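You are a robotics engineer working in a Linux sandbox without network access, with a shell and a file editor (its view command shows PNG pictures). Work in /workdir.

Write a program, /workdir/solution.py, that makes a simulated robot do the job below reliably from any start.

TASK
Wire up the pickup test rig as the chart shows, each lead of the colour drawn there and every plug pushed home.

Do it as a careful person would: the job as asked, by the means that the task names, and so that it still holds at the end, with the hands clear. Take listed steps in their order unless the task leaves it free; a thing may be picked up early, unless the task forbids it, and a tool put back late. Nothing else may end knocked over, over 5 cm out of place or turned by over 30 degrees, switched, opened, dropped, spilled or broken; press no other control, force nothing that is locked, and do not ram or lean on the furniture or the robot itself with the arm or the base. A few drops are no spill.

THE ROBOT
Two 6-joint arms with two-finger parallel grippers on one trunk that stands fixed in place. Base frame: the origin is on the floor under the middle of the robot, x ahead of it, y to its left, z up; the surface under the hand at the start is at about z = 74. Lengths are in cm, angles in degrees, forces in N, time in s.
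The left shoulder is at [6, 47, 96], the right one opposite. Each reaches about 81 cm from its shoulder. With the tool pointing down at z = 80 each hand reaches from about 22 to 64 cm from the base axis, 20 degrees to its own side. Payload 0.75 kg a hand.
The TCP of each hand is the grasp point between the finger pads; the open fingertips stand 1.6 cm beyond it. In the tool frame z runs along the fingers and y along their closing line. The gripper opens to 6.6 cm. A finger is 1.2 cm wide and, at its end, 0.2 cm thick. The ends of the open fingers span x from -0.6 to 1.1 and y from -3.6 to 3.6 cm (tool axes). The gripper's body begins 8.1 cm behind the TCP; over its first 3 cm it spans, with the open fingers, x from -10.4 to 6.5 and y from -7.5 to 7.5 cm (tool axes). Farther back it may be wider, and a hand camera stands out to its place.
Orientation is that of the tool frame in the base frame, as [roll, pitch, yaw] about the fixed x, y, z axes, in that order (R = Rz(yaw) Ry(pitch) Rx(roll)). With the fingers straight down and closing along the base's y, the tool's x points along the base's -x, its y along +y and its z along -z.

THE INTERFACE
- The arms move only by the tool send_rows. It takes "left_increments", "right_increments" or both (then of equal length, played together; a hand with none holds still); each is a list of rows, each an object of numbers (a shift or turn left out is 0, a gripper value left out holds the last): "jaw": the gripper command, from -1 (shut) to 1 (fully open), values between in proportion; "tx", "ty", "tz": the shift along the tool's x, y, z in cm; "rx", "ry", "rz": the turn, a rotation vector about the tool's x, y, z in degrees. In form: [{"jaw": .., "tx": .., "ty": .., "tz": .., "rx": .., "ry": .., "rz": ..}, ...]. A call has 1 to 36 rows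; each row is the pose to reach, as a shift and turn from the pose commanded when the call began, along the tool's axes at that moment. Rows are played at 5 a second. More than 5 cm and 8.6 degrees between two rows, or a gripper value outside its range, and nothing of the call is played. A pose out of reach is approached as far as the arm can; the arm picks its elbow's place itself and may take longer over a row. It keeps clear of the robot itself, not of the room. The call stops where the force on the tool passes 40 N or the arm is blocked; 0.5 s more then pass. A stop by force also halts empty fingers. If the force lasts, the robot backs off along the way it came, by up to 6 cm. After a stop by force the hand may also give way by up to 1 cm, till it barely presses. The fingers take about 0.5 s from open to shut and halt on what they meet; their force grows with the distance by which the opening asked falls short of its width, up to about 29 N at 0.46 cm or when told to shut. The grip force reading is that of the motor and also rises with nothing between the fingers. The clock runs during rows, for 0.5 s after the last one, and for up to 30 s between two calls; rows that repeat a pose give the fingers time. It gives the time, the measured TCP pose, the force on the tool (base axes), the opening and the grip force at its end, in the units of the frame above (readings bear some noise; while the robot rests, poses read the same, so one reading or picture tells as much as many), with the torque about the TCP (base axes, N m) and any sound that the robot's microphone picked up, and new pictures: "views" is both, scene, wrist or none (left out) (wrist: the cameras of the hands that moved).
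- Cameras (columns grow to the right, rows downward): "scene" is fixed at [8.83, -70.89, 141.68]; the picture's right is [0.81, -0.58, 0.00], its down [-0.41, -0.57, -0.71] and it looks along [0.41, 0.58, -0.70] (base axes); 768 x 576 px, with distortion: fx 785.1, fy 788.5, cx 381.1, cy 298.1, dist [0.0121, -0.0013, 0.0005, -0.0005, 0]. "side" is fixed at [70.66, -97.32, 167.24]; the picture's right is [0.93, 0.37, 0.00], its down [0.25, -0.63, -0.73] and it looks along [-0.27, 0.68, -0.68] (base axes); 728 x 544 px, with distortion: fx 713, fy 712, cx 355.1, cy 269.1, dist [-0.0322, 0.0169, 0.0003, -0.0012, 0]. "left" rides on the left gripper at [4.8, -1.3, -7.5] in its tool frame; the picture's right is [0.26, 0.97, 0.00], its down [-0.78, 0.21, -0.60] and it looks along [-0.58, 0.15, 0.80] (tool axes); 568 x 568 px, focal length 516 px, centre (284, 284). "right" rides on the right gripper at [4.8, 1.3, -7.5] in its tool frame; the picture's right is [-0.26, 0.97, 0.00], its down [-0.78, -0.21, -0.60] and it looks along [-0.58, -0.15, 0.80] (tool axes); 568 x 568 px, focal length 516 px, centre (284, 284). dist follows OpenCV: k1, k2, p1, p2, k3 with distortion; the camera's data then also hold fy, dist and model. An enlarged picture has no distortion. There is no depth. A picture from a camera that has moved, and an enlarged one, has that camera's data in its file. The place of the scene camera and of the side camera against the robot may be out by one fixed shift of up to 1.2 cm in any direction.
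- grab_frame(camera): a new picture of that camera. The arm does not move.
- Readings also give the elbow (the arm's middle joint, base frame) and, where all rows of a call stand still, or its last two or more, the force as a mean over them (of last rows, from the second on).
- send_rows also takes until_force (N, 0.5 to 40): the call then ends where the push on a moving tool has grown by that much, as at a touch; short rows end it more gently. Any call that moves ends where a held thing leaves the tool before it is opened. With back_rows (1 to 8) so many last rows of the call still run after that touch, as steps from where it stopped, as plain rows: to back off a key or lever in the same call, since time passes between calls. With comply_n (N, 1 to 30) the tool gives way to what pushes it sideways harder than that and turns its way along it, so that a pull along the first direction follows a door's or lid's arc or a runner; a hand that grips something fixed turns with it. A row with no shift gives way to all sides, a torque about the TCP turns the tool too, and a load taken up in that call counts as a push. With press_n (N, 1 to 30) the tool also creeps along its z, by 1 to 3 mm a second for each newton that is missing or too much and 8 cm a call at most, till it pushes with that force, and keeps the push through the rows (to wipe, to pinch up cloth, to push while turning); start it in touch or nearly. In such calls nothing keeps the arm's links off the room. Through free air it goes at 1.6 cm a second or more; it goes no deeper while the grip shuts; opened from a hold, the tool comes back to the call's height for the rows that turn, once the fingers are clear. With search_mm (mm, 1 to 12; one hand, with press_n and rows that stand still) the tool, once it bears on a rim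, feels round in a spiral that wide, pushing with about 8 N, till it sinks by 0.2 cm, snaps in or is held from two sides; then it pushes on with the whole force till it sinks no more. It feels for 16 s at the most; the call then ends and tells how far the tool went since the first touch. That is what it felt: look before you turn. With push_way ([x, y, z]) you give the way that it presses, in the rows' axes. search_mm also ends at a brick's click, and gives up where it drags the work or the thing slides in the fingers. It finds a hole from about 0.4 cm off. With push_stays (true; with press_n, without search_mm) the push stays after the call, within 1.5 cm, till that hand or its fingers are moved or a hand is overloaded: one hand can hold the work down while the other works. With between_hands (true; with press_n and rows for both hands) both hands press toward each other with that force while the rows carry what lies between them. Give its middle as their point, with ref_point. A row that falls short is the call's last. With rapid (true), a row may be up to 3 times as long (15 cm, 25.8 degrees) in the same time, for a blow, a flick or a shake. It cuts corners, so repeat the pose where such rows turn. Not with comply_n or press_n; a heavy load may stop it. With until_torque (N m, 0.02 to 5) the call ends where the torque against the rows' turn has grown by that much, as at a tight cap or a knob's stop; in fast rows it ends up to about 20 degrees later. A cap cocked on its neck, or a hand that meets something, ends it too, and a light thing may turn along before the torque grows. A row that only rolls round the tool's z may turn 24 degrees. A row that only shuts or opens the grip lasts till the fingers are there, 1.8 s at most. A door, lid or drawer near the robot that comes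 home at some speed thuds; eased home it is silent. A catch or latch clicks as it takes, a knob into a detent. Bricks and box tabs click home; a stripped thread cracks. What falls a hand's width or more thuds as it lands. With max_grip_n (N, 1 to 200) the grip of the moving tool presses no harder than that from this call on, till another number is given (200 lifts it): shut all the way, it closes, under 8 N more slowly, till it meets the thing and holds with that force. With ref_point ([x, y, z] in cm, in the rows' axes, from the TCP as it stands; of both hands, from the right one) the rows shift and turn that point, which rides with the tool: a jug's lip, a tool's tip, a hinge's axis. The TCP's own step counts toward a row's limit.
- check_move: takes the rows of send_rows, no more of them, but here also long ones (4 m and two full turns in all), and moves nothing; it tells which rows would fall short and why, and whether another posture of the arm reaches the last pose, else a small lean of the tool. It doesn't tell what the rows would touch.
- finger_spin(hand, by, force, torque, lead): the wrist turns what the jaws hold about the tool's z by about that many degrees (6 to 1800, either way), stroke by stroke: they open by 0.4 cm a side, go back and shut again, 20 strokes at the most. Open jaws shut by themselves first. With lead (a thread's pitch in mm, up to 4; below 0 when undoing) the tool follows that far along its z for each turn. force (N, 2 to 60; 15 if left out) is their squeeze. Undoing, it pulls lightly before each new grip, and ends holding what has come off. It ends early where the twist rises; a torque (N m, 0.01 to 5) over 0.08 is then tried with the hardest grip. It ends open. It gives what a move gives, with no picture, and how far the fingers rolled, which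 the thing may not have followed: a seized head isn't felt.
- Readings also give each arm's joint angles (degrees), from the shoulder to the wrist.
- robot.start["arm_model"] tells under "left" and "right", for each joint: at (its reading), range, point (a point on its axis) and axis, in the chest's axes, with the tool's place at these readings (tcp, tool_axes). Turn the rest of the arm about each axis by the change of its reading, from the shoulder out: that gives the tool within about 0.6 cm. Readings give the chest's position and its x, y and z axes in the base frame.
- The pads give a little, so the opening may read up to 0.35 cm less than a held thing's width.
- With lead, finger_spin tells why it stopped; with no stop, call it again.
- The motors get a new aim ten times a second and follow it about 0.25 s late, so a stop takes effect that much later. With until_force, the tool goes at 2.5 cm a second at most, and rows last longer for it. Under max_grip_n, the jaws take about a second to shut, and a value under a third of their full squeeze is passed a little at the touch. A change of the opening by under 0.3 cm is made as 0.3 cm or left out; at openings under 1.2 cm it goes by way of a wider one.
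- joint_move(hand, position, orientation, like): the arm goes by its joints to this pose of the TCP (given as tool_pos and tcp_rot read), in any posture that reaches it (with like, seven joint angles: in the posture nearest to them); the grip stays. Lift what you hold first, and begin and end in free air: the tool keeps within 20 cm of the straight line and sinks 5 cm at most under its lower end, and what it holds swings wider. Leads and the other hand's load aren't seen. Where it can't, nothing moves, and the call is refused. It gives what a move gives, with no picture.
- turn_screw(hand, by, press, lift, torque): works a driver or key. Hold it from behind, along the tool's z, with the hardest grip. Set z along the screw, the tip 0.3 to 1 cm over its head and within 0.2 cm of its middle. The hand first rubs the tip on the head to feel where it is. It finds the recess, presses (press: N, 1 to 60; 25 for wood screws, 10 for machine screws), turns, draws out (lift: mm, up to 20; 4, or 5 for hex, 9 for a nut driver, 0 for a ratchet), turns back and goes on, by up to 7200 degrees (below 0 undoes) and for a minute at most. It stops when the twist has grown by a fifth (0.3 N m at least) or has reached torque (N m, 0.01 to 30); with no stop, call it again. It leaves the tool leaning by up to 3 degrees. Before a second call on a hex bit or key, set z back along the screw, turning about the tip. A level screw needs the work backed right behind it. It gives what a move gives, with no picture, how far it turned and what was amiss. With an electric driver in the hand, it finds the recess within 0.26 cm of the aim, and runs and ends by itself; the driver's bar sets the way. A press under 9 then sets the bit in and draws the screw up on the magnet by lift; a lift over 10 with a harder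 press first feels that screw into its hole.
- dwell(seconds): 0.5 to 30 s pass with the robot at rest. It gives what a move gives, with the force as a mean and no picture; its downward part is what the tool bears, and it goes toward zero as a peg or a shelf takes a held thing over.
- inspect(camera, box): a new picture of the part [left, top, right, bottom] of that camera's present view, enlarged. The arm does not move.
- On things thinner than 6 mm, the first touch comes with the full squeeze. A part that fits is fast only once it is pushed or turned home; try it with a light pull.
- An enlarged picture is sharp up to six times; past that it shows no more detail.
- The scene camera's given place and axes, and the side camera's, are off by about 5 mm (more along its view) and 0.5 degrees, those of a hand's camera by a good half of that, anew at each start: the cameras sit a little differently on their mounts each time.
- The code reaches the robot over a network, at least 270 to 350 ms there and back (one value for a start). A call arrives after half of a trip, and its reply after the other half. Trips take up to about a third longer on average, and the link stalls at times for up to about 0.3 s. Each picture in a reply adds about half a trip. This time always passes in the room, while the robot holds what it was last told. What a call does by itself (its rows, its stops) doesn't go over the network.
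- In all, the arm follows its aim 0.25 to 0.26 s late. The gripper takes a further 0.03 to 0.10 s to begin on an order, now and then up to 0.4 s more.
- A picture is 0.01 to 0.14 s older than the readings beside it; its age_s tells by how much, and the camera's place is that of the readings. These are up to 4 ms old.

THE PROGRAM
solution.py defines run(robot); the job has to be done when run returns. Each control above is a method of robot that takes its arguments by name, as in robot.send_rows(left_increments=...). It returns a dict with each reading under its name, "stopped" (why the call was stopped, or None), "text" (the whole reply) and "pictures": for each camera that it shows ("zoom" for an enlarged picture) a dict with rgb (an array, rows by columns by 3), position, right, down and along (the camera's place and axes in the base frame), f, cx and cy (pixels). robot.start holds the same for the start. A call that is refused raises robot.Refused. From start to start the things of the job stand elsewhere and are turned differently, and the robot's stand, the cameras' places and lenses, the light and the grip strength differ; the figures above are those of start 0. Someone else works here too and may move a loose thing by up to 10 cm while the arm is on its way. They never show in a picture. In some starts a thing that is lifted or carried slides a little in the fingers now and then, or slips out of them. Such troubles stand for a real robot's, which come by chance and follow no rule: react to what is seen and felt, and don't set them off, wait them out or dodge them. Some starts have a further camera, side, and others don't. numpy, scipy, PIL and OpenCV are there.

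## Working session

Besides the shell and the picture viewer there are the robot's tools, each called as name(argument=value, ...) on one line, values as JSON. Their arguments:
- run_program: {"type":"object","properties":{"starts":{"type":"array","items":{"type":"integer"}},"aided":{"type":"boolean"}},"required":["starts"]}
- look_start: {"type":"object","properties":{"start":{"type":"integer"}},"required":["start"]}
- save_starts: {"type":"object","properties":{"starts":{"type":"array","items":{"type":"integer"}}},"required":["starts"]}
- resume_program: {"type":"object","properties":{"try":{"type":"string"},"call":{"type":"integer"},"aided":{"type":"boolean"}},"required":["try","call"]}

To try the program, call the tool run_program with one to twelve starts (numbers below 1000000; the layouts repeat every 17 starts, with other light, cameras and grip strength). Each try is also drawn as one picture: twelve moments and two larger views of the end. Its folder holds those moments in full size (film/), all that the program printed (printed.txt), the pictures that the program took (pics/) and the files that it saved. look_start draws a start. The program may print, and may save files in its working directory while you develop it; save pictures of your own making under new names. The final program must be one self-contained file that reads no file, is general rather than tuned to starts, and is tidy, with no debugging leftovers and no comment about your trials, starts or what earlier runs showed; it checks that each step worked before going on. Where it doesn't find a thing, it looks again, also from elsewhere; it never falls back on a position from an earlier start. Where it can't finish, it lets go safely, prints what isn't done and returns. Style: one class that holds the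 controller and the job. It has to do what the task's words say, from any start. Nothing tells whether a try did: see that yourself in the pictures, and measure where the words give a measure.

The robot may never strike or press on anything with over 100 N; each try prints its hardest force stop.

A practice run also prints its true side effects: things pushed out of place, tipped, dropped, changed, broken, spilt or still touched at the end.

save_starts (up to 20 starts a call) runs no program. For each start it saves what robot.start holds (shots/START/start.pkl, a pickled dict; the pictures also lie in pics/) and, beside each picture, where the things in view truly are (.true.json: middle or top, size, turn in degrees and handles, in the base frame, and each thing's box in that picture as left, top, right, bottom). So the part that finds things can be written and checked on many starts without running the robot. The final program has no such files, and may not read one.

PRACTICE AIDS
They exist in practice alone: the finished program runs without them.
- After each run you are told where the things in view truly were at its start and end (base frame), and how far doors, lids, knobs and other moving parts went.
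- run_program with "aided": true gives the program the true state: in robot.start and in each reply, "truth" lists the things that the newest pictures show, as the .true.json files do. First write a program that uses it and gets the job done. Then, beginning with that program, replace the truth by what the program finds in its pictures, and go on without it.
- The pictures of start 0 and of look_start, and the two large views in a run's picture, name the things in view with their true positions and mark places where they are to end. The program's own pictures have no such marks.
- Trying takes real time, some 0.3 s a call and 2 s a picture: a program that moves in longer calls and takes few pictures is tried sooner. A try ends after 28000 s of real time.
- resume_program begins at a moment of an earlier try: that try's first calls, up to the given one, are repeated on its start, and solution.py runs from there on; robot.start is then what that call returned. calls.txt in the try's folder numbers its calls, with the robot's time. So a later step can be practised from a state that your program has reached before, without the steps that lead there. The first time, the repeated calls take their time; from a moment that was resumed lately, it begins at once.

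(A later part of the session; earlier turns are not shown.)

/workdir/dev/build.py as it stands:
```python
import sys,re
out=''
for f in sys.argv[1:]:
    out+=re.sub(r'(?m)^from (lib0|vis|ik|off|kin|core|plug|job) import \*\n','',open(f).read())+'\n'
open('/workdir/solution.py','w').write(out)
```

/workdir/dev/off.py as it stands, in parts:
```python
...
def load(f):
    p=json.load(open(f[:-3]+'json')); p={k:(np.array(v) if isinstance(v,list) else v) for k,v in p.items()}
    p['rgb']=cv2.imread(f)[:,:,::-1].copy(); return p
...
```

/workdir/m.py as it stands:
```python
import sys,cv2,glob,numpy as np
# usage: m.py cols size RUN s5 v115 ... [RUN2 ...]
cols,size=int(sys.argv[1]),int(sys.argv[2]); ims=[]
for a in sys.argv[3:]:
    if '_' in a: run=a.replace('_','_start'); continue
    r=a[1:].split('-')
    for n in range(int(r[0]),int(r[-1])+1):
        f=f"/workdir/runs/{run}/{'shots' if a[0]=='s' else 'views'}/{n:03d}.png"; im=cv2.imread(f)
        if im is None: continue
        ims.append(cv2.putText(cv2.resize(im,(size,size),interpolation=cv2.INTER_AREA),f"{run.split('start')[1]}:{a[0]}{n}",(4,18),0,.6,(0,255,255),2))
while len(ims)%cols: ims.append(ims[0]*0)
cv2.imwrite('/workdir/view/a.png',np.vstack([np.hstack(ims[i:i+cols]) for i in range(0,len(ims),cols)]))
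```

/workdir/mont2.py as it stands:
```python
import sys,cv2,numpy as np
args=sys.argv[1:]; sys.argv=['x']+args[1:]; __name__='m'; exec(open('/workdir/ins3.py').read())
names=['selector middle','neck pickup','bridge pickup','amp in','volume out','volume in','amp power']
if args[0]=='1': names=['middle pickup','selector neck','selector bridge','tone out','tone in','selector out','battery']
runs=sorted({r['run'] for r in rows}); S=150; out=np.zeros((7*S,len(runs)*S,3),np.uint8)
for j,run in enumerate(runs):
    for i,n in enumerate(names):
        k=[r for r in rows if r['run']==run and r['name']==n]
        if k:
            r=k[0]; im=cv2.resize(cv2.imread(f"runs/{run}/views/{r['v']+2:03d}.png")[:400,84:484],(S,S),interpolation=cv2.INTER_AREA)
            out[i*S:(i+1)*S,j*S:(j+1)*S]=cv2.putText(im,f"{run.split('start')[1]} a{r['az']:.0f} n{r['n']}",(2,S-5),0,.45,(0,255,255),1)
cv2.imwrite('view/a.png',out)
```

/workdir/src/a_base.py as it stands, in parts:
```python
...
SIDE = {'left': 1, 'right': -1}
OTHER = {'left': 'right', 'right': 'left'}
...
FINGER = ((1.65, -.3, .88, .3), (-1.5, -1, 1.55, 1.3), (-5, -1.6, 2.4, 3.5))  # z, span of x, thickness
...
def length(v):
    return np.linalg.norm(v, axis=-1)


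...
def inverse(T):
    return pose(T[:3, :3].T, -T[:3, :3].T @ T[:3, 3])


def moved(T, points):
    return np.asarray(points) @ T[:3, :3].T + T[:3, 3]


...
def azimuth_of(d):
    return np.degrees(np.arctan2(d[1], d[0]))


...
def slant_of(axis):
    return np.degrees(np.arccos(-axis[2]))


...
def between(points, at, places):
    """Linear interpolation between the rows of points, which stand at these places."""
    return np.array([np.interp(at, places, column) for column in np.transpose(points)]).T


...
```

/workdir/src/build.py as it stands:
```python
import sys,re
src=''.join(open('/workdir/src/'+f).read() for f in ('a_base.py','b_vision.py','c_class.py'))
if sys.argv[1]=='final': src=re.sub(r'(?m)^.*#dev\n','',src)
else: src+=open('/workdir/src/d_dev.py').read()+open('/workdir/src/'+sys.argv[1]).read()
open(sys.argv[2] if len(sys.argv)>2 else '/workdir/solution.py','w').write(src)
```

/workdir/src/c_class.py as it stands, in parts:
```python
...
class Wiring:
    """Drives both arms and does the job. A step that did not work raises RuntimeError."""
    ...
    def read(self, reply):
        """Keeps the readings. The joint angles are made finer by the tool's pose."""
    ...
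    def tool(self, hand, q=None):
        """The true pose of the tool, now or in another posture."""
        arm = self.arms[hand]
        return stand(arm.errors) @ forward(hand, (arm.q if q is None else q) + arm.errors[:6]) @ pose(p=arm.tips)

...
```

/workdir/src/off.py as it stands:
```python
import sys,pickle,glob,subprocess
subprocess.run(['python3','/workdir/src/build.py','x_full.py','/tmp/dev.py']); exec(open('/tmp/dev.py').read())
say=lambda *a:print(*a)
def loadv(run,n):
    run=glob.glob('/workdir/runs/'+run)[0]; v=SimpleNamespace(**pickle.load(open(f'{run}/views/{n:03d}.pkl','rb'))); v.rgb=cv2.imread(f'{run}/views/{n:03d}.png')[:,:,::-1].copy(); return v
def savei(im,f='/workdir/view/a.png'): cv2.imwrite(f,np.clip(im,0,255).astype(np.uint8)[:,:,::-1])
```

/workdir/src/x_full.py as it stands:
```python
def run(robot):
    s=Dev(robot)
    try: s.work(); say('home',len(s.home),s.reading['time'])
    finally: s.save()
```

View /workdir/view/a.png

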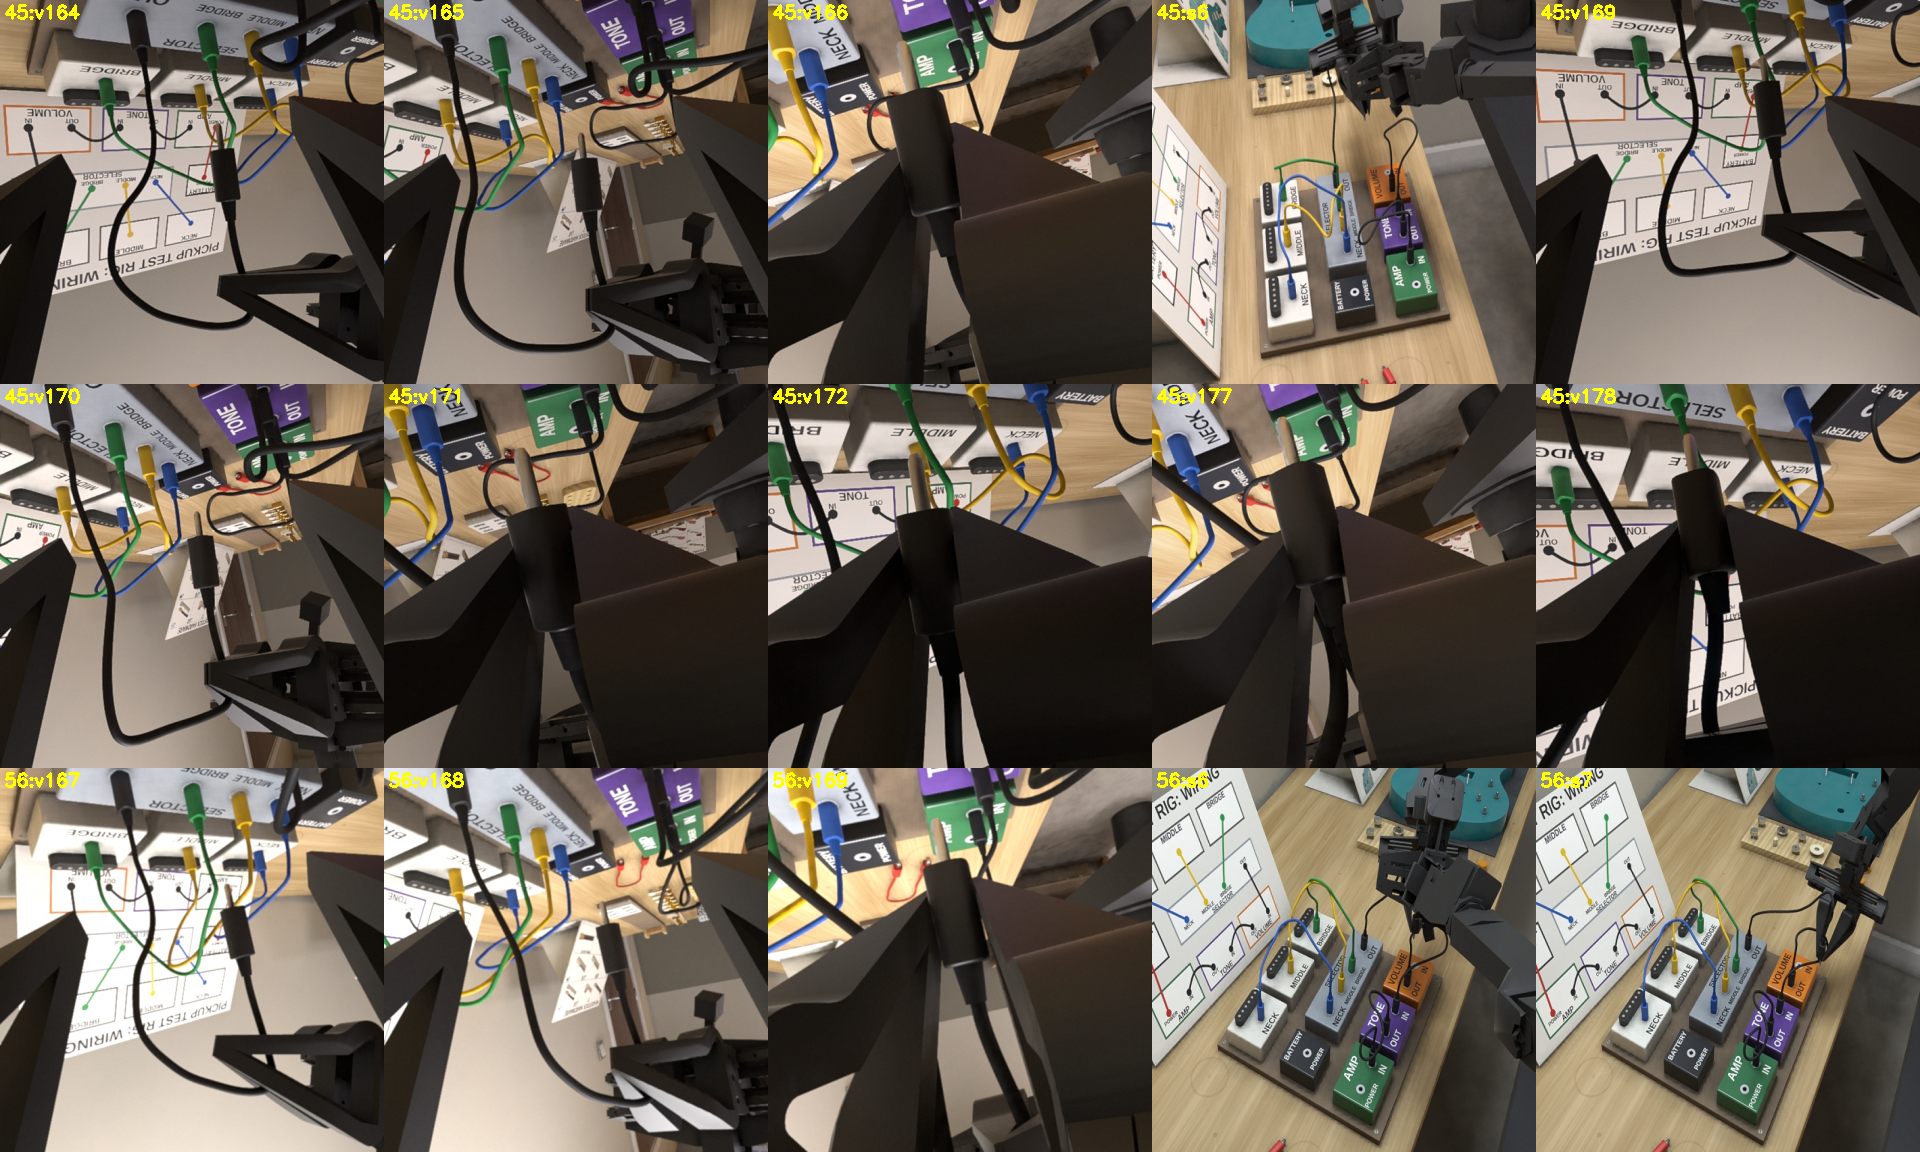

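```bash
cd /workdir; cat > /tmp/g.py <<'E'
exec(open('/workdir/src/off.py').read())
for run,a,b in (('037_start56',470,483),('037_start45',477,492)):
    log=pickle.load(open(f'/workdir/runs/{run}/log.pkl','rb'))
    print(run,len(log))
    for i in range(a,b):
        n,k,o=log[i]
        if 'time' not in o: continue
        out=f'{i} {list(k)[-1][:5]} '
        for h in SIDE:
            R=Rotation.from_euler('xyz',o[h+'_tcp_rot'],degrees=True).as_matrix()
            out+=f"| {np.round(o[h+'_tool_pos'],1)} az {azimuth_of(R[:,2]):.0f} tilt {slant_of(R[:,2]):.0f} roll {np.degrees(np.arcsin(R[2,1])):.0f} F {np.round(o[h+'_contact_force'])} el {np.round(o[h+'_elbow'])} w{o[h+'_gripper_width']:.1f}"
        print(out)
E
python3 /tmp/g.py; python3 m.py 2 800 037_45 s6 037_56 s6
```

```text
037_start56 504
470 left_ | [ 43.9 -13.3  97.3] az -70 tilt 66 roll 9 F [-5.  7.  1.] el [ 21.  27. 114.] w0.0| [ 46.8 -23.4  91. ] az 74 tilt 47 roll -2 F [ 4.  2. -3.] el [ 20. -43. 123.] w2.2
472 right | [ 44.  -13.4  97.4] az -70 tilt 66 roll 9 F [-4.  4.  1.] el [ 21.  27. 114.] w0.0| [ 36.7 -18.   92.1] az 44 tilt 51 roll -3 F [ 3.  3. -2.] el [ 10. -43. 126.] w6.6
473 right | [ 44.  -13.4  97.4] az -70 tilt 66 roll 9 F [-3.  3.  2.] el [ 21.  27. 114.] w0.0| [ 41.3 -21.8  90.9] az 80 tilt 46 roll -1 F [-3. -0.  1.] el [ 17. -43. 124.] w6.6
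474 right | [ 44.  -13.4  97.4] az -70 tilt 66 roll 9 F [-2.  3.  1.] el [ 21.  27. 114.] w0.0| [ 41.4 -21.8  91. ] az 80 tilt 47 roll -1 F [-2.  0.  1.] el [ 17. -43. 124.] w3.6
475 right | [ 44.  -13.4  97.4] az -70 tilt 66 roll 9 F [-2.  3.  2.] el [ 21.  27. 114.] w0.0| [ 44.  -15.8  90.7] az 103 tilt 45 roll 1 F [-5. -2.  0.] el [ 23. -40. 120.] w3.6
476 right | [ 44.  -13.5  97.4] az -70 tilt 66 roll 9 F [-2.  2.  2.] el [ 21.  27. 114.] w0.0| [ 43.6 -12.2  90.8] az 104 tilt 45 roll 0 F [-5. -3.  0.] el [ 23. -38. 119.] w3.6
477 right | [ 44.  -13.5  97.3] az -70 tilt 66 roll 10 F [-1.  3.  2.] el [ 21.  27. 114.] w0.0| [ 43.7 -12.1  90.8] az 103 tilt 45 roll -0 F [-0. -1.  2.] el [ 23. -38. 119.] w1.1
479 left_ | [ 44.3 -13.3  97.4] az -69 tilt 67 roll 10 F [1. 1. 2.] el [ 21.  27. 114.] w1.7| [ 43.6 -12.1  90.7] az 103 tilt 45 roll -1 F [-2. -2. -0.] el [ 23. -38. 119.] w1.2
480 left_ | [40.8 -9.3 97.7] az -70 tilt 62 roll 7 F [ 14. -25. -10.] el [ 18.  30. 118.] w2.0| [39.8 -8.1 91. ] az 109 tilt 46 roll 0 F [-8. 13.  2.] el [ 22. -36. 119.] w1.4
481 left_ | [40.  -7.9 98.2] az -70 tilt 61 roll 6 F [-5.  5.  1.] el [ 18.  31. 119.] w2.0| [39.4 -7.7 91. ] az 110 tilt 46 roll 0 F [ 1.  2. -1.] el [ 22. -36. 119.] w1.2
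037_start45 651
477 left_ | [ 44.9 -13.1  97.6] az -70 tilt 72 roll 0 F [-3.  5.  2.] el [ 21.  27. 114.] w0.1| [ 46.6 -23.6  91.1] az 70 tilt 46 roll -3 F [ 6.  2. -3.] el [ 19. -43. 123.] w2.2
479 right | [ 45.  -13.1  97.6] az -70 tilt 72 roll 0 F [-2.  3.  1.] el [ 21.  27. 114.] w0.1| [ 36.6 -18.4  92.8] az 42 tilt 53 roll -4 F [ 4.  4. -2.] el [ 10. -44. 126.] w6.5
480 right | [ 45.  -13.1  97.6] az -70 tilt 72 roll 0 F [-2.  2.  1.] el [ 21.  27. 114.] w0.1| [ 41.1 -22.1  90.7] az 76 tilt 46 roll -3 F [-5. -1.  0.] el [ 16. -43. 124.] w6.5
481 right | [ 45.  -13.2  97.6] az -70 tilt 72 roll 0 F [-1.  2.  2.] el [ 21.  27. 114.] w0.1| [ 41.2 -22.   90.7] az 76 tilt 46 roll -3 F [1. 0. 1.] el [ 16. -43. 125.] w3.6
482 right | [ 45.  -13.2  97.5] az -70 tilt 72 roll 0 F [-1.  2.  0.] el [ 21.  27. 114.] w0.1| [ 45.  -16.2  90.5] az 103 tilt 46 roll 5 F [-5. -2.  1.] el [ 24. -40. 120.] w3.6
483 right | [ 45.  -13.2  97.5] az -70 tilt 72 roll 0 F [-2.  2.  1.] el [ 21.  27. 114.] w0.1| [ 44.1 -12.4  90.6] az 104 tilt 46 roll 4 F [-5. -4.  1.] el [ 24. -38. 119.] w3.6
484 right | [ 45.  -13.2  97.5] az -70 tilt 72 roll 0 F [-0.  2.  0.] el [ 21.  27. 114.] w0.1| [ 44.2 -12.4  90.5] az 104 tilt 46 roll 4 F [-6. -2.  1.] el [ 24. -38. 119.] w3.5
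485 right | [ 45.  -13.2  97.5] az -70 tilt 72 roll 0 F [-2.  1.  0.] el [ 21.  27. 114.] w0.1| [ 44.1 -12.6  90.3] az 104 tilt 46 roll 4 F [ 6.  3. -1.] el [ 24. -38. 119.] w3.5
486 right | [ 45.2 -13.   97.5] az -70 tilt 72 roll 0 F [-0.  2. -0.] el [ 21.  27. 114.] w0.1| [ 44.1 -12.5  90.3] az 104 tilt 46 roll 4 F [6. 3. 0.] el [ 24. -38. 119.] w0.8
490 right | [ 45.2 -13.   97.4] az -70 tilt 72 roll 0 F [-0.  1.  0.] el [ 21.  27. 114.] w0.1| [ 44.  -12.6  90.3] az 104 tilt 46 roll 4 F [ 5.  3. -1.] el [ 24. -38. 119.] w3.0
491 right | [ 45.5 -12.9  97.4] az -70 tilt 72 roll 0 F [ 2. -1.  1.] el [ 22.  27. 114.] w0.1| [ 43.2 -15.3  92.7] az 101 tilt 46 roll 4 F [  5.  10. -10.] el [ 22. -40. 121.] w2.9
```

View /workdir/view/a.png

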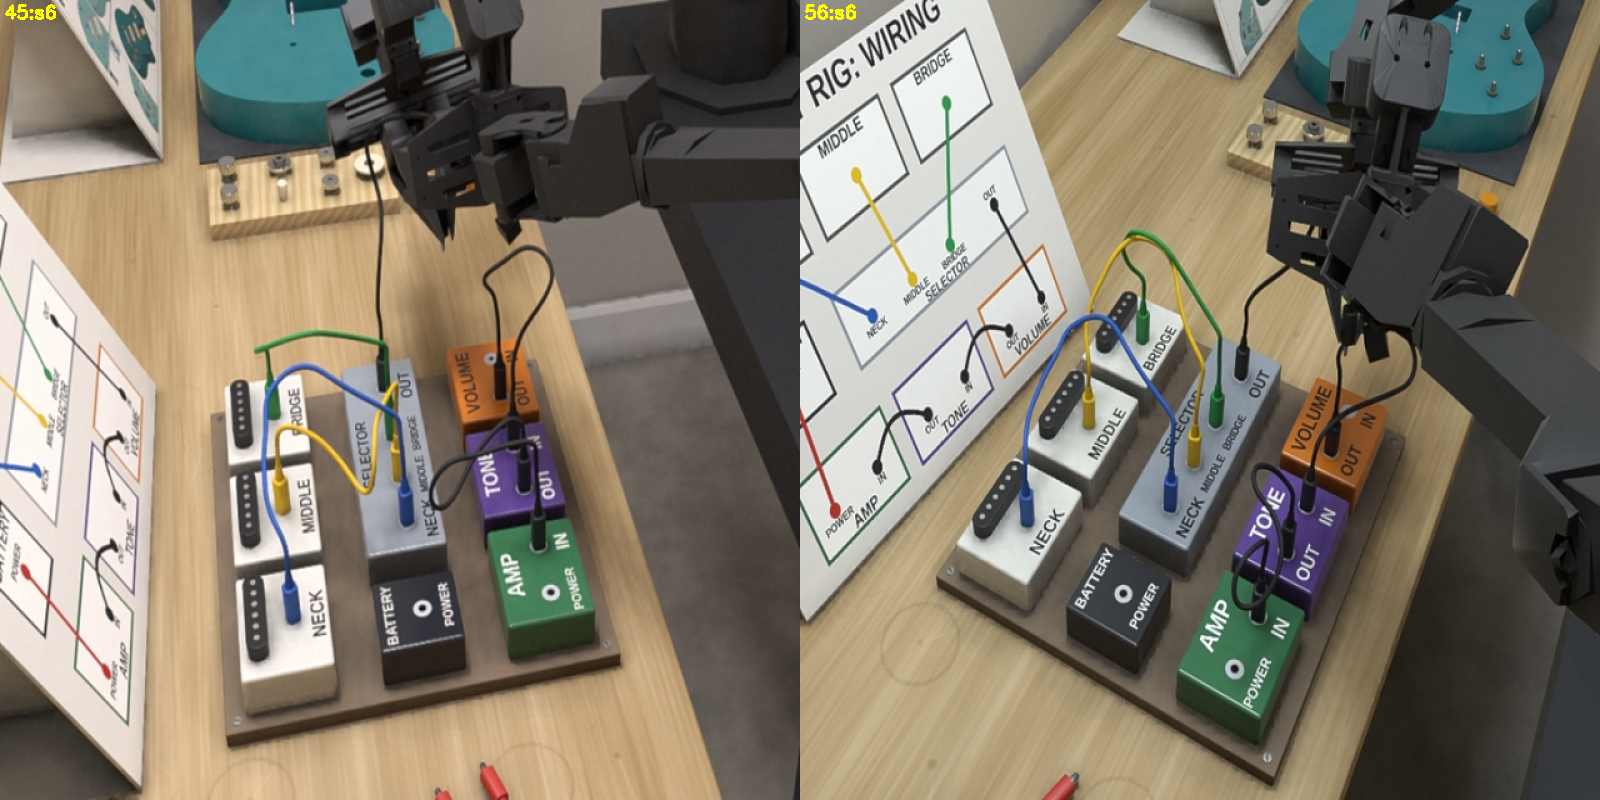

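```bash
cd /workdir; cat > take.py <<'E'
exec(open('/workdir/src/off.py').read())
import collections
def dense(width):
    sl=between(FINGER+((-8,-2,2.6,3.8),),np.linspace(0,3,40),range(4))
    return np.array([(x,side*(width/2+y),z) for side in(-1,1) for z,x0,x1,t in sl for x in np.linspace(x0,x1,4) for y in np.linspace(0,t,3)])
rows=[]
for d in sorted(sum((glob.glob(f'/workdir/runs/{a}_start*') for a in sys.argv[1:]),[])):
    log=pickle.load(open(d+'/log.pkl','rb')); st=pickle.load(open(sorted(glob.glob(d+'/states/*'))[0],'rb'))
    w=Wiring.__new__(Wiring); w.arms=st['arms']; k=0
    for l in open(d+'/say.txt'):
        if l.startswith('=='): first=re.search(r"sockets=\('([^']*)",l).group(1); worker=re.search(r"worker='(\w+)",l).group(1)
        if l.startswith(' step'): k=0; second=not l.split()[2]=='[]'
        if l.startswith('  take '):
            _,sw,wd,n=l.split(); v=pickle.load(open(f'{d}/views/{int(n):03d}.pkl','rb')); c=v['call']
            i=max(j for j in range(c+1) if 'time' in log[j][2]); w.read(log[i][2])
            W,H=w.tool(worker),w.tool(OTHER[worker]); P=moved(inverse(W)@H,dense(.1)); Q=dense(1.1)
            gap=length(P[:,None]-Q).min(); tip=moved(inverse(W)@H,[.3,0,1.6])
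            rows.append((d.split('start')[1],first,k,int(sw),float(wd),gap,tip,slant_of(H[:3,2]),slant_of(W[:3,2]),second)); k+=1
by=collections.defaultdict(list)
for r in rows: by[r[1]].append(r)
for f,rs in by.items():
    print(f, ' '.join(f"{'' if r[2] else '|'}{r[3]}:{r[4]:.2f}" for r in rs))
    print('    gap',' '.join(f"{'' if r[2] else '|'}{r[5]:.1f}" for r in rs))
    print('    tip',np.mean([r[6] for r in rs],0).round(1),np.std([r[6] for r in rs],0).round(1),'tilts',np.mean([r[7:9] for r in rs],0).round())
E
python3 take.py 037
```

```text
middle pickup |-30:1.15 |-30:1.10 |-21:1.09 |-30:1.11 |-12:1.22 30:1.22 0:1.25 |-30:1.09 |-30:1.14 |-30:1.09 |-30:1.11 |-30:1.12 |-30:1.20 30:1.12 |-30:1.10 |-21:1.12
    gap |1.3 |1.6 |1.1 |1.5 |1.3 1.3 1.2 |1.8 |1.6 |1.5 |1.5 |16.7 |1.2 1.2 |1.3 |2.1
    tip [-4.1 -0.2 -3.2] [3.8 1.6 1.2] tilts [75. 54.]
neck pickup |-30:1.24 30:1.17 |-30:1.18 |-30:1.09 |-30:1.23 30:1.11 |-30:1.10 |-30:1.17 |-30:1.23 30:1.14 |-30:1.09 |-30:1.11 |-30:1.12 |-30:1.20 30:1.15 |-30:1.09
    gap |2.6 1.8 |1.5 |1.5 |1.3 1.4 |1.3 |1.8 |1.1 1.4 |1.8 |1.7 |1.3 |1.3 1.4 |1.9
    tip [-3.2  0.1 -2.9] [0.4 0.5 0.3] tilts [72. 52.]
bridge pickup |-21:1.10 |-30:1.10 |-30:1.22 30:1.09 |-30:1.17 |-30:1.10 |-30:1.17 |-30:1.11 |-30:1.21 30:1.09 |-30:1.22 30:1.14 |-30:1.08 |-30:1.20 30:1.15 |-30:1.12
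    gap |1.8 |1.4 |0.8 1.2 |1.4 |1.5 |1.6 |1.8 |1.2 1.3 |1.1 1.3 |1.9 |1.2 1.3 |1.9
    tip [-3.  -0.3 -2.9] [0.4 0.6 0.3] tilts [73. 50.]
tone out |-30:1.15 |-30:1.16 |-30:1.22 30:1.23 0:1.23 |-30:1.26 30:1.11 |-30:1.22 30:1.13 |-30:1.14 |-30:1.26 30:1.20 0:1.26 |-30:1.25 30:1.25 0:1.21 |-30:1.24 30:1.11 |-30:1.08 |-30:1.10 |-30:1.12
    gap |1.7 |1.9 |1.6 1.7 1.4 |1.5 1.5 |1.3 1.8 |1.7 |1.3 1.5 1.3 |1.6 1.5 1.3 |1.6 1.8 |2.2 |1.9 |0.9
    tip [-3.2  0.4 -2.9] [0.3 0.5 0.3] tilts [71. 53.]
tone in |-30:1.14 |-30:1.23 30:1.23 0:1.20 |-30:1.23 30:1.26 0:1.17 |-30:1.22 30:1.25 0:1.13 |-30:1.09 |-30:1.23 30:1.14 |-30:1.25 30:1.21 0:1.25 |-30:1.14 |-30:1.24 30:1.12 |-30:1.23 30:1.23 0:1.25 |-30:1.26 30:1.12
    gap |1.6 |1.4 1.7 1.2 |1.2 1.4 1.1 |0.9 1.1 0.9 |1.4 |1.7 1.7 |1.3 1.5 1.1 |1.3 |1.5 1.6 |1.1 1.4 1.3 |1.1 1.4
    tip [-3.  -0.5 -3. ] [0.3 0.6 0.3] tilts [72. 50.]
selector out |-30:1.13 |-30:1.11 |-30:1.17 |-30:0.75 |-30:0.84 30:0.75 |-30:0.84 30:1.10 |-30:1.22 30:1.14 |-30:1.20 30:1.14 |-30:1.13 |-30:1.12 |-30:1.24 30:1.08 |-30:1.25 30:1.10 |-30:1.09
    gap |0.8 |1.7 |1.1 |0.7 |1.3 1.0 |0.5 0.6 |1.2 1.5 |1.3 1.5 |1.2 |1.4 |2.3 2.1 |1.0 1.3 |0.1
    tip [-2.9 -0.1 -3.4] [0.5 0.8 0.7] tilts [71. 48.]
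battery |-30:1.12 |-30:1.15 |-30:1.11 |-30:1.13 |-30:1.12 |-30:1.17 |-30:1.21 30:1.09 |-30:1.15 |-30:1.04 |-30:1.15
    gap |1.2 |1.0 |1.3 |1.2 |1.4 |1.5 |1.5 1.6 |1.5 |0.7 |1.3
    tip [-2.9 -0.  -3.1] [0.3 0.4 0.3] tilts [68. 49.]
```

```bash
cd /workdir; sed -n '/approach amp in/,/CAPPED/p' runs/037_start41/say.txt | cut -c1-170 | head -120
```

```text
  approach amp in -70.16 50.85
  carried [0.05 -0.05 -0.24] [[2.0, 0.2, 2.6]]
  in hand 119 [0.35 0.13 1.23] was [0.12 0. 1.04] tilt 59.93 50.0 0.66
  in hand 122 [0.35 0.13 1.23] was [0.35 0.13 1.23] tilt 60.96 59.93 0.74
  dry 123 [-0.01 -0.26 0.21] hole [-0.02 -0.03 -0.06] 0.88 q [21.72 25.13 131.62 118.58 45.34 -158.39] bias [0. -0.32 -0.56 0.31 -0.47 0.31]
  ref 124 stroke err [0.27 0.17 -0.19] hole [0.6 -0.06 -0.25]
  try [0. 0.] got [0.17 -0.14 -0.04]
  try [0. 0.] got [0.05 -0.03 -0.05]
  try [-0.08 0. ] got [-0.14 0.04 -0.18]
   press 5.0 tilt 60.14 [0.23 0.02 -0.05] F [-3.09 -0.83 8. ] 1.08
   press 6.0 tilt 59.96 [0.23 0.05 -0.4 ] F [-2.03 -0.64 9.4 ] 1.08
   shift 9 125
   press 9.0 tilt 59.96 [0.39 0.02 -0.57] F [0.38 -1.37 11.8 ] 1.08
   shift 8 126
   press 9.0 tilt 62.96 [0.21 0.13 -0.73] F [1.34 1.05 11.2 ] 1.08
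   shift 8 127
   press 12.0 tilt 59.96 [-0.24 -0.31 -1.81] F [-1.32 -0.51 7.1 ] 1.08
  sleeve 3.55 1.08 128
  sleeve 4.0 0.0 129
  sleeve 3.45 0.0 130
  sleeve 3.55 0.0 131
  sleeve 3.0 0.0 132
  sleeve 2.45 0.0 133
FAIL the plug does not snap into amp in call 385 [0.0, 3.04]
  shot 5
 step black ['tone out', 'amp in'] ['amp in'] None None call 394 t 921.5
  approach amp in -70.16 50.85
FAIL the left hand does not have the plug call 398 [0.0, 3.04]
  shot 6
 step black ['tone out'] [] None None call 403 t 944.6
  approach tone out -80.60 50.29
   press -3.0 tilt 50.0 [-0.02 -0.01 0.02] F [5.05 2.81 -5.9 ] 1.1
   press -6.0 tilt 50.0 [-0.02 -0.03 0.04] F [7.38 2.88 -11.2 ] 1.1
   press -9.0 tilt 50.0 [-0.02 -0.02 0.1 ] F [4.25 2.72 -9.4 ] 1.1
   press -12.0 tilt 50.0 [-0.03 0. 0.19] F [3.08 2.03 -12. ] 1.08
   press -15.0 tilt 50.0 [-0.01 0.02 0.25] F [-0.03 2.42 -14.1 ] 1.08
   press -18.0 tilt 50.0 [-0.01 0.03 0.39] F [-2.09 -0.28 -14.3 ] 1.08
   TEXT ['heard: pop']
   press -20.0 tilt 50.0 [0.78 0.33 2.38] F [0.05 0.85 -3.3 ] 1.1
 step black [] [] plug None call 416 t 977.3
  hanging [134, 135] [([0.7, 2.29, 3.27], [-0.21, -0.57, -0.8 ], 0.61), ([1.38, 2.88, 3.39], [-0.25, -0.59, -0.77], 0.53)]
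  hanging [136, 137] [([-0.06, -0.03, 0.02], [-0.24, -0.58, -0.78], 0.7)]
  pinch [50.44 8.25 109.26] kink 0.78 azimuth 20
 step black [] [] plug cord call 428 t 1019.2
  approach tone out -80.60 50.29
  carried [-0.11 -0.3 -0.33] [[0.7, -0.3, 1.6], [0.5, -0.6, 2.1]]
FAIL the right hand does not have the cord call 430 [1.08, 0.0]
  shot 7
 step black [] [] plug None call 435 t 1034.9
  hanging [140, 141] [([1.2, 2.76, 2.8 ], [-0.01, -0.39, -0.92], 0.54), ([0.22, 1.85, 2.66], [0.74, 0.45, -0.5 ], 0.49)]
  hanging [142, 143] [([-0.78, -0.64, 0. ], [-0.19, -0.51, -0.84], 0.67), ([0.27, 0.18, -0.14], [0.43, -0., -0.9 ], 0.46)]
  pinch [50. 7.83 108.7 ] kink 0.60 azimuth 20
 step black [] [] plug cord call 447 t 1075.8
  approach tone out -80.60 50.29
  carried [-0.25 -0.35 -0.1 ] [[0.4, 0.7, 1.6], [1.2, -0.6, 2.0]]
  in hand 148 [0.24 0.04 1.09] was [0.23 -0. 1.08] tilt 55.31 50.0 0.71
  dry 149 [0.25 0.08 0.09] hole [-0.02 -0. -0.04] 0.91 q [28.98 29.17 116.91 100.61 39.02 -139.48] bias [-0.24 -0.44 -0.36 -1. -0.29 0.92]
  ref 150 stroke err [-0.04 -0.1 -0.07] hole [0.12 -0.01 -0.11]
  try [0. 0.] got [-0.01 0.02 -0.38]
   press 6.0 tilt 54.43 [-0. -0.03 -0.67] F [-0.23 0.35 5.6 ] 1.08
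   shift 0 151
   press 12.0 tilt 54.43 [0.01 -0. -0.76] F [-6.64 -3.54 18.6 ] 1.08
   press 15.0 tilt 54.43 [-0. 0. -0.8] F [-6.6 -3.86 22.1 ] 1.08
   TEXT ['heard: snap']
   press 17.0 tilt 56.93 [-0.05 -0.02 -1.39] F [-0.5 -1.43 18.1 ] 1.08
   press 12.0 tilt 54.43 [-0.13 -0.01 -1.37] F [-9.53 -4.69 21.4 ] 1.08
 step black ['tone out'] [] None cord call 468 t 1123.0
FAIL the right hand does not have the cord call 470 [2.19, 0.0]
  shot 8
CAPPED
```

```bash
cd /workdir; python3 m.py 5 384 037_41 v114-116 v119 v122-128 s5 v134-135 s7 v139 v152-153 s8
```

```text
[ WARN:0@0.154] global loadsave.cpp:275 findDecoder imread_('/workdir/runs/037_start41/views/153.png'): can't open/read file: check file path/integrity
```

View /workdir/view/a.png

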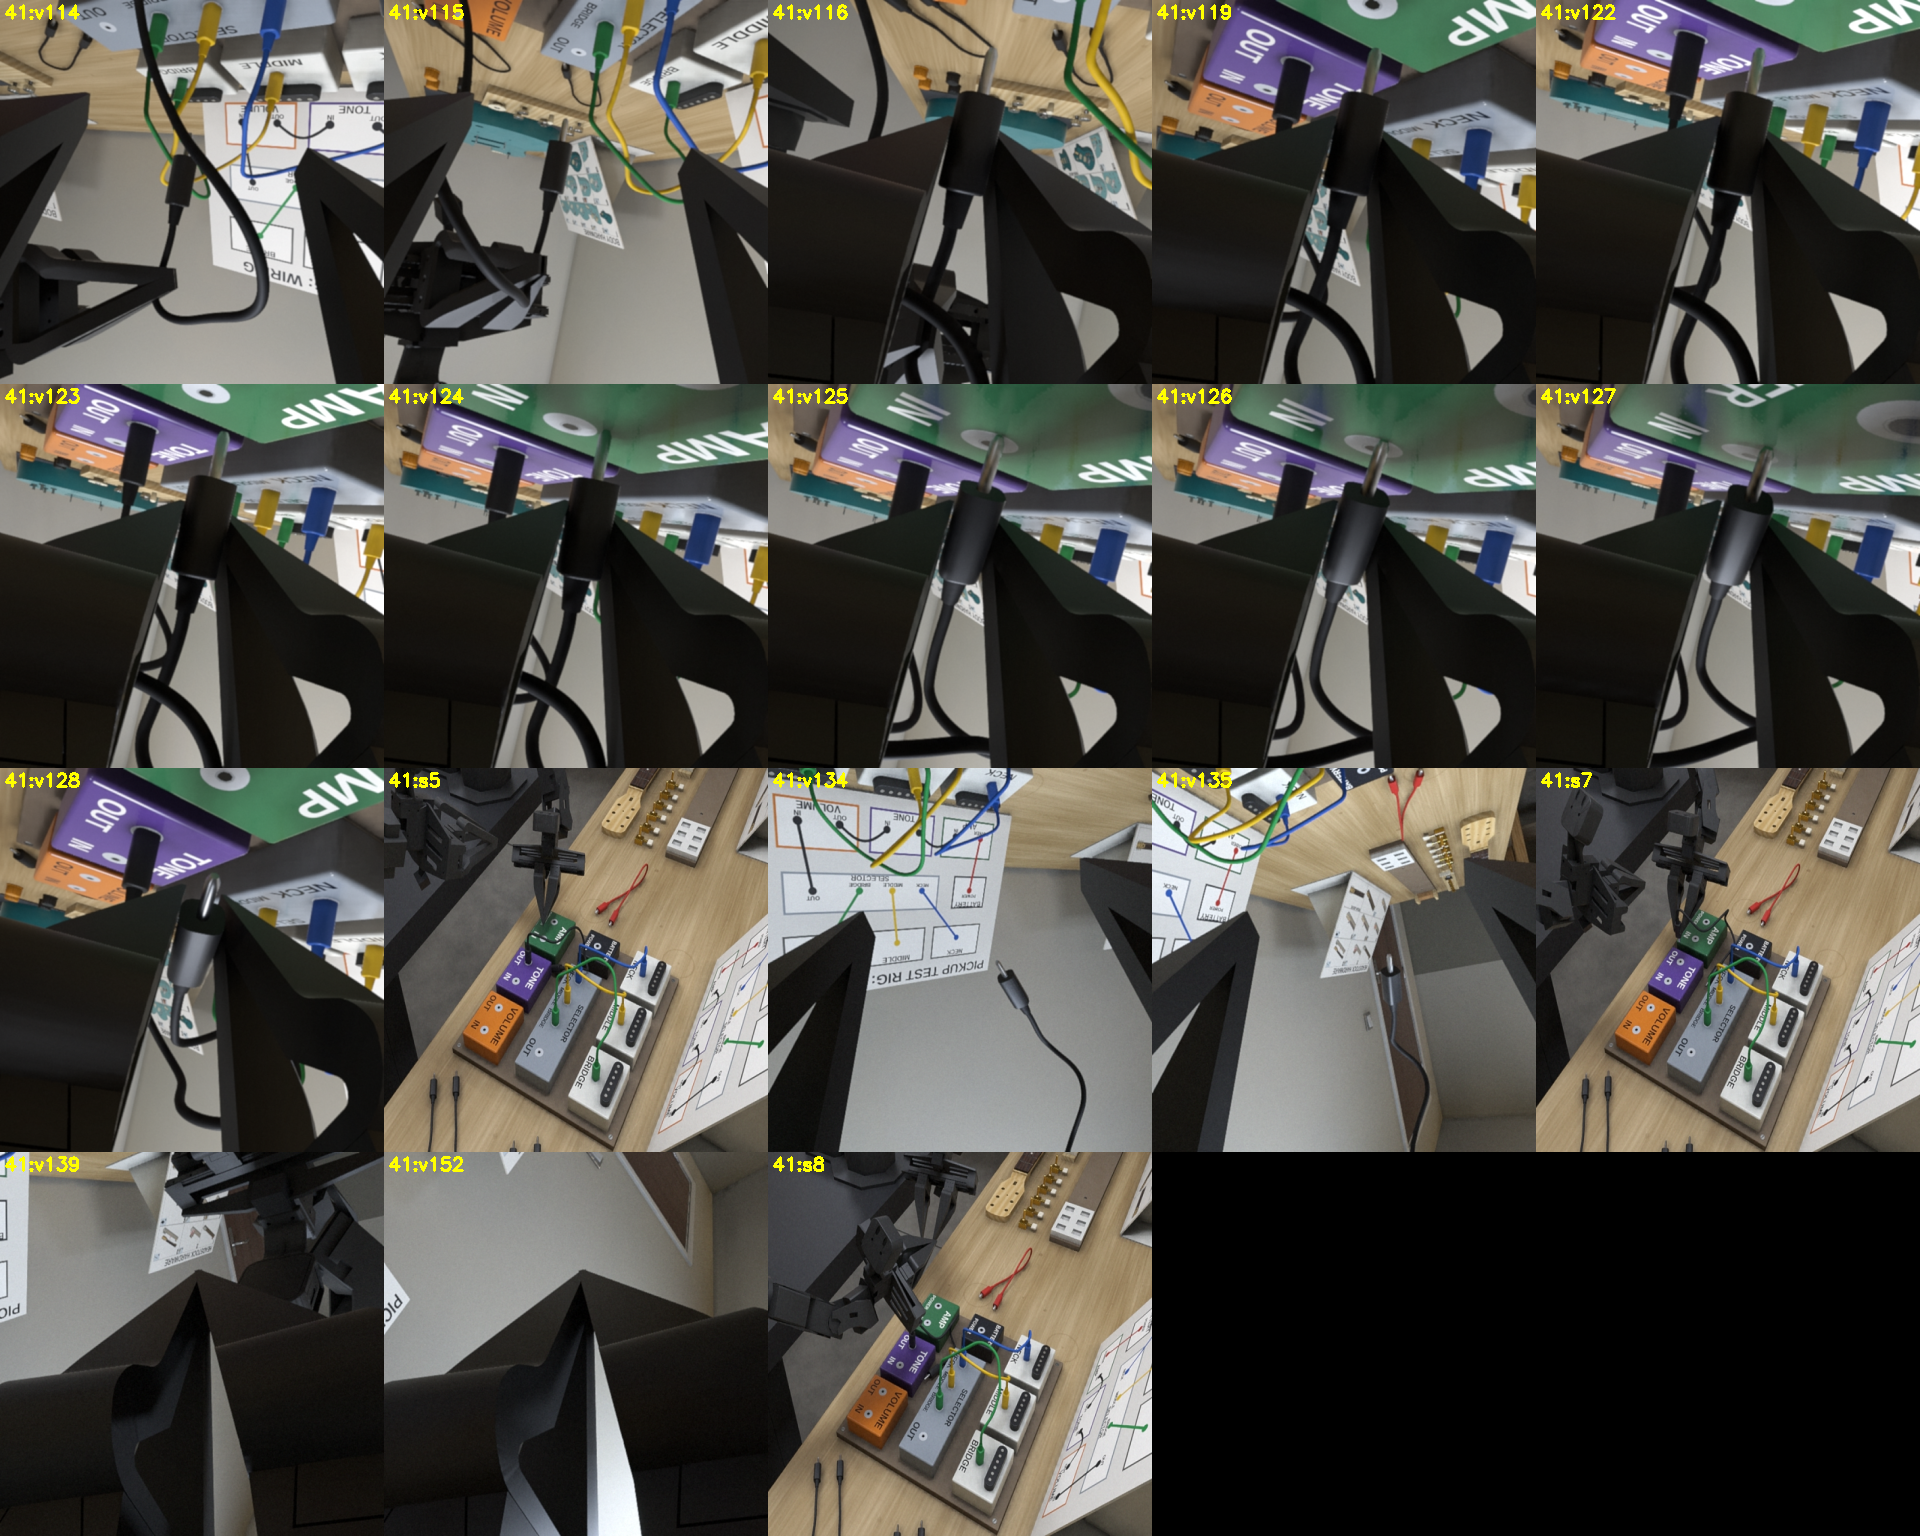

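```bash
cd /workdir; sed -i "s/'selector middle','neck pickup','bridge pickup','amp in'/'selector middle','selector neck','selector bridge','amp in'/; s/'middle pickup','selector neck','selector bridge','tone out'/'middle pickup','neck pickup','bridge pickup','tone out'/" mont2.py; python3 mont2.py 2 037 >/dev/null; for r in 036 037; do cat runs/${r}_start*/say.txt | grep "   shift" | awk '{print $2}' | sort -n | uniq -c | tr '\n' ';'; echo; done; cat runs/037_start*/say.txt | grep "in hand" | sed 's/.*tilt //' | awk '{print int($1/2)*2}' | sort -n | uniq -c | tr '\n' ';'
```

```text
    126 0;     47 1;     15 2;      4 3;      2 4;      3 5;      2 6;      1 7;      1 8;      1 12;
    112 0;     40 1;     19 2;      7 3;      5 4;      1 5;      2 8;      2 9;
      3 40;      1 42;      3 44;      8 46;     54 48;     67 50;     22 52;      4 54;      1 58;      1 60;
```

View /workdir/view/a.png

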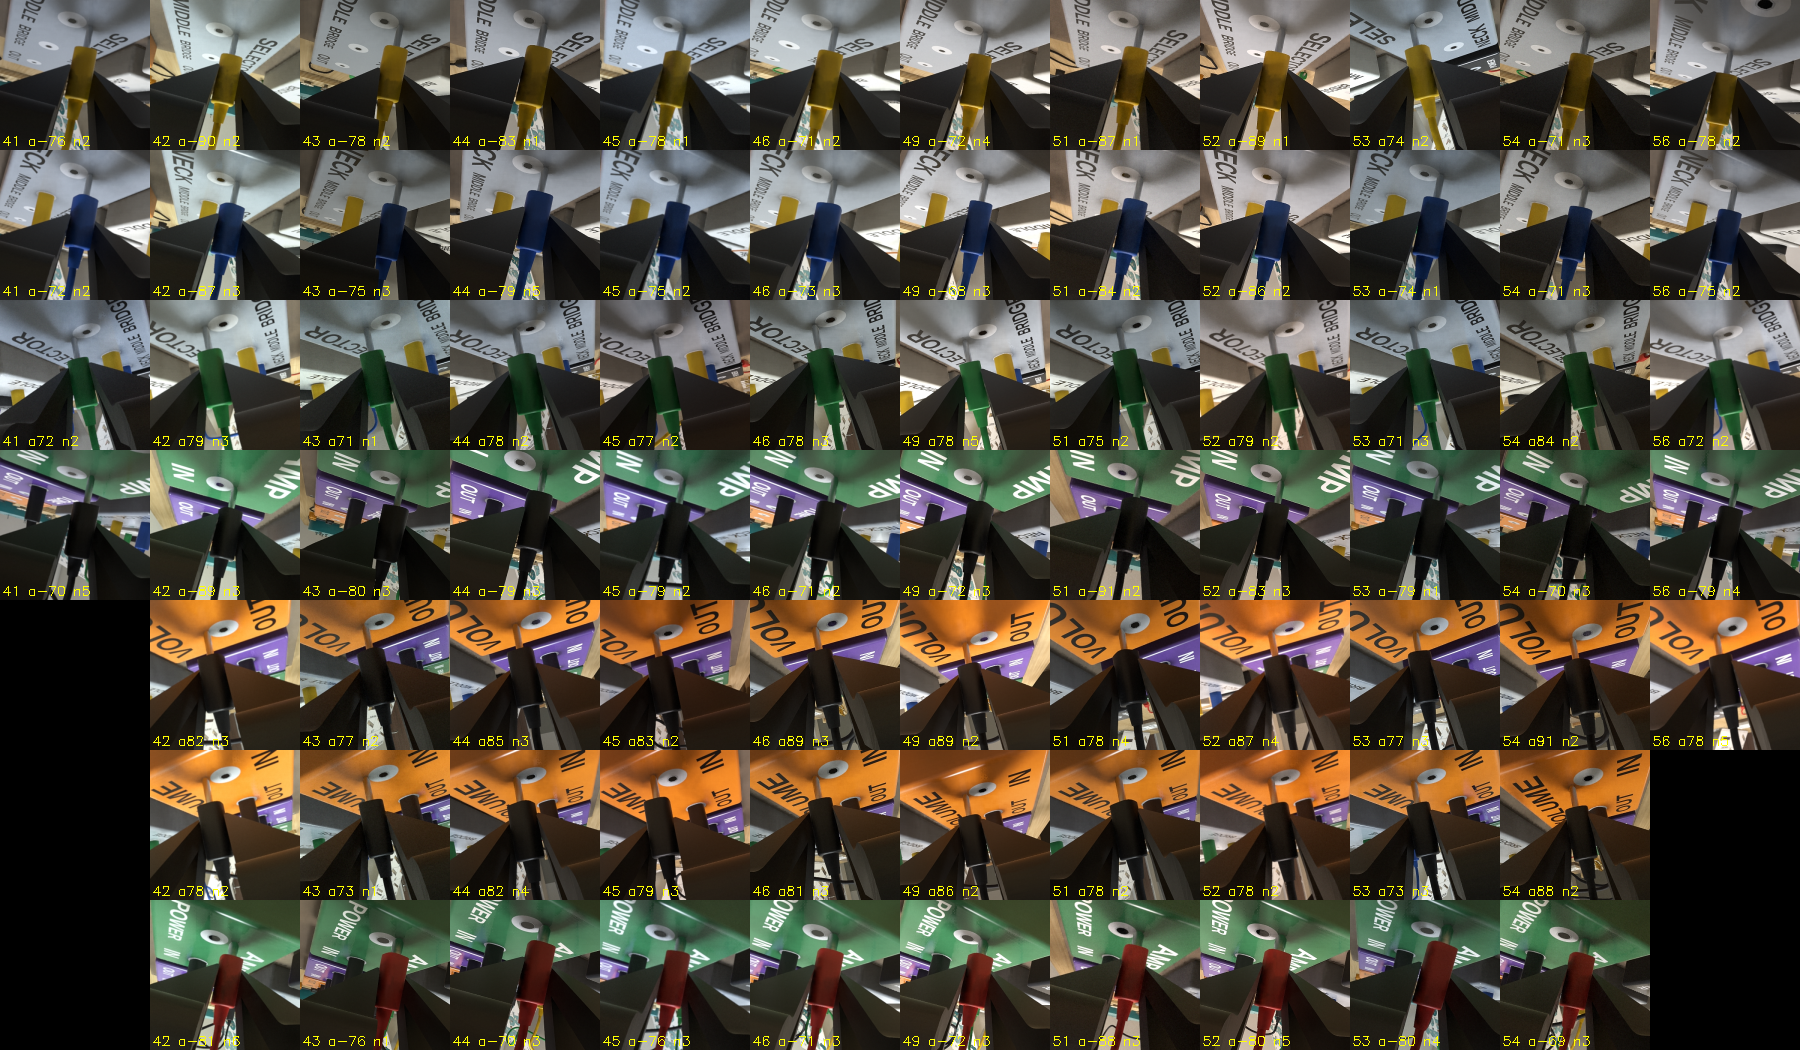

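```bash
cd /workdir; cat > takev.py <<'E'
import sys,glob,re,cv2,numpy as np
run,first=sys.argv[1:3]; S=190; cols=[]
for d in sorted(glob.glob(f'/workdir/runs/{run}_start*')):
    t=open(d+'/say.txt').read(); m=re.search(r"sockets=\('"+first+r".*?(?=\n==|\Z)",t,re.S)
    if not m: continue
    seg=m.group(0); k=seg.find('  take ')
    if k<0: continue
    h=re.findall(r'hanging \[(\d+), (\d+)\]',seg[:k])[-1]; tk=re.findall(r'  take (\S+) (\S+) (\d+)',seg)[:3]; ih=re.findall(r'in hand (\d+)',seg[k:])
    ims=[]
    for n,lab in [(h[0],d.split('start')[1]),(h[1],''),(tk[0][2],' '.join(tk[0][:2])),(tk[-1][2],' '.join(tk[-1][:2])),(ih[0] if ih else 0,'')]:
        im=cv2.imread(f'{d}/views/{int(n):03d}.png') if n else np.zeros((S,S,3),np.uint8)
        im=(255*(cv2.resize(im,(S,S),interpolation=cv2.INTER_AREA)/255.)**.6).astype(np.uint8)
        ims.append(cv2.putText(im,lab,(2,14),0,.5,(0,255,255),2))
    cols.append(np.vstack(ims))
cv2.imwrite('view/a.png',np.hstack(cols[:10]))
E
python3 takev.py 037 "tone out"
```

```text
(no output)
```

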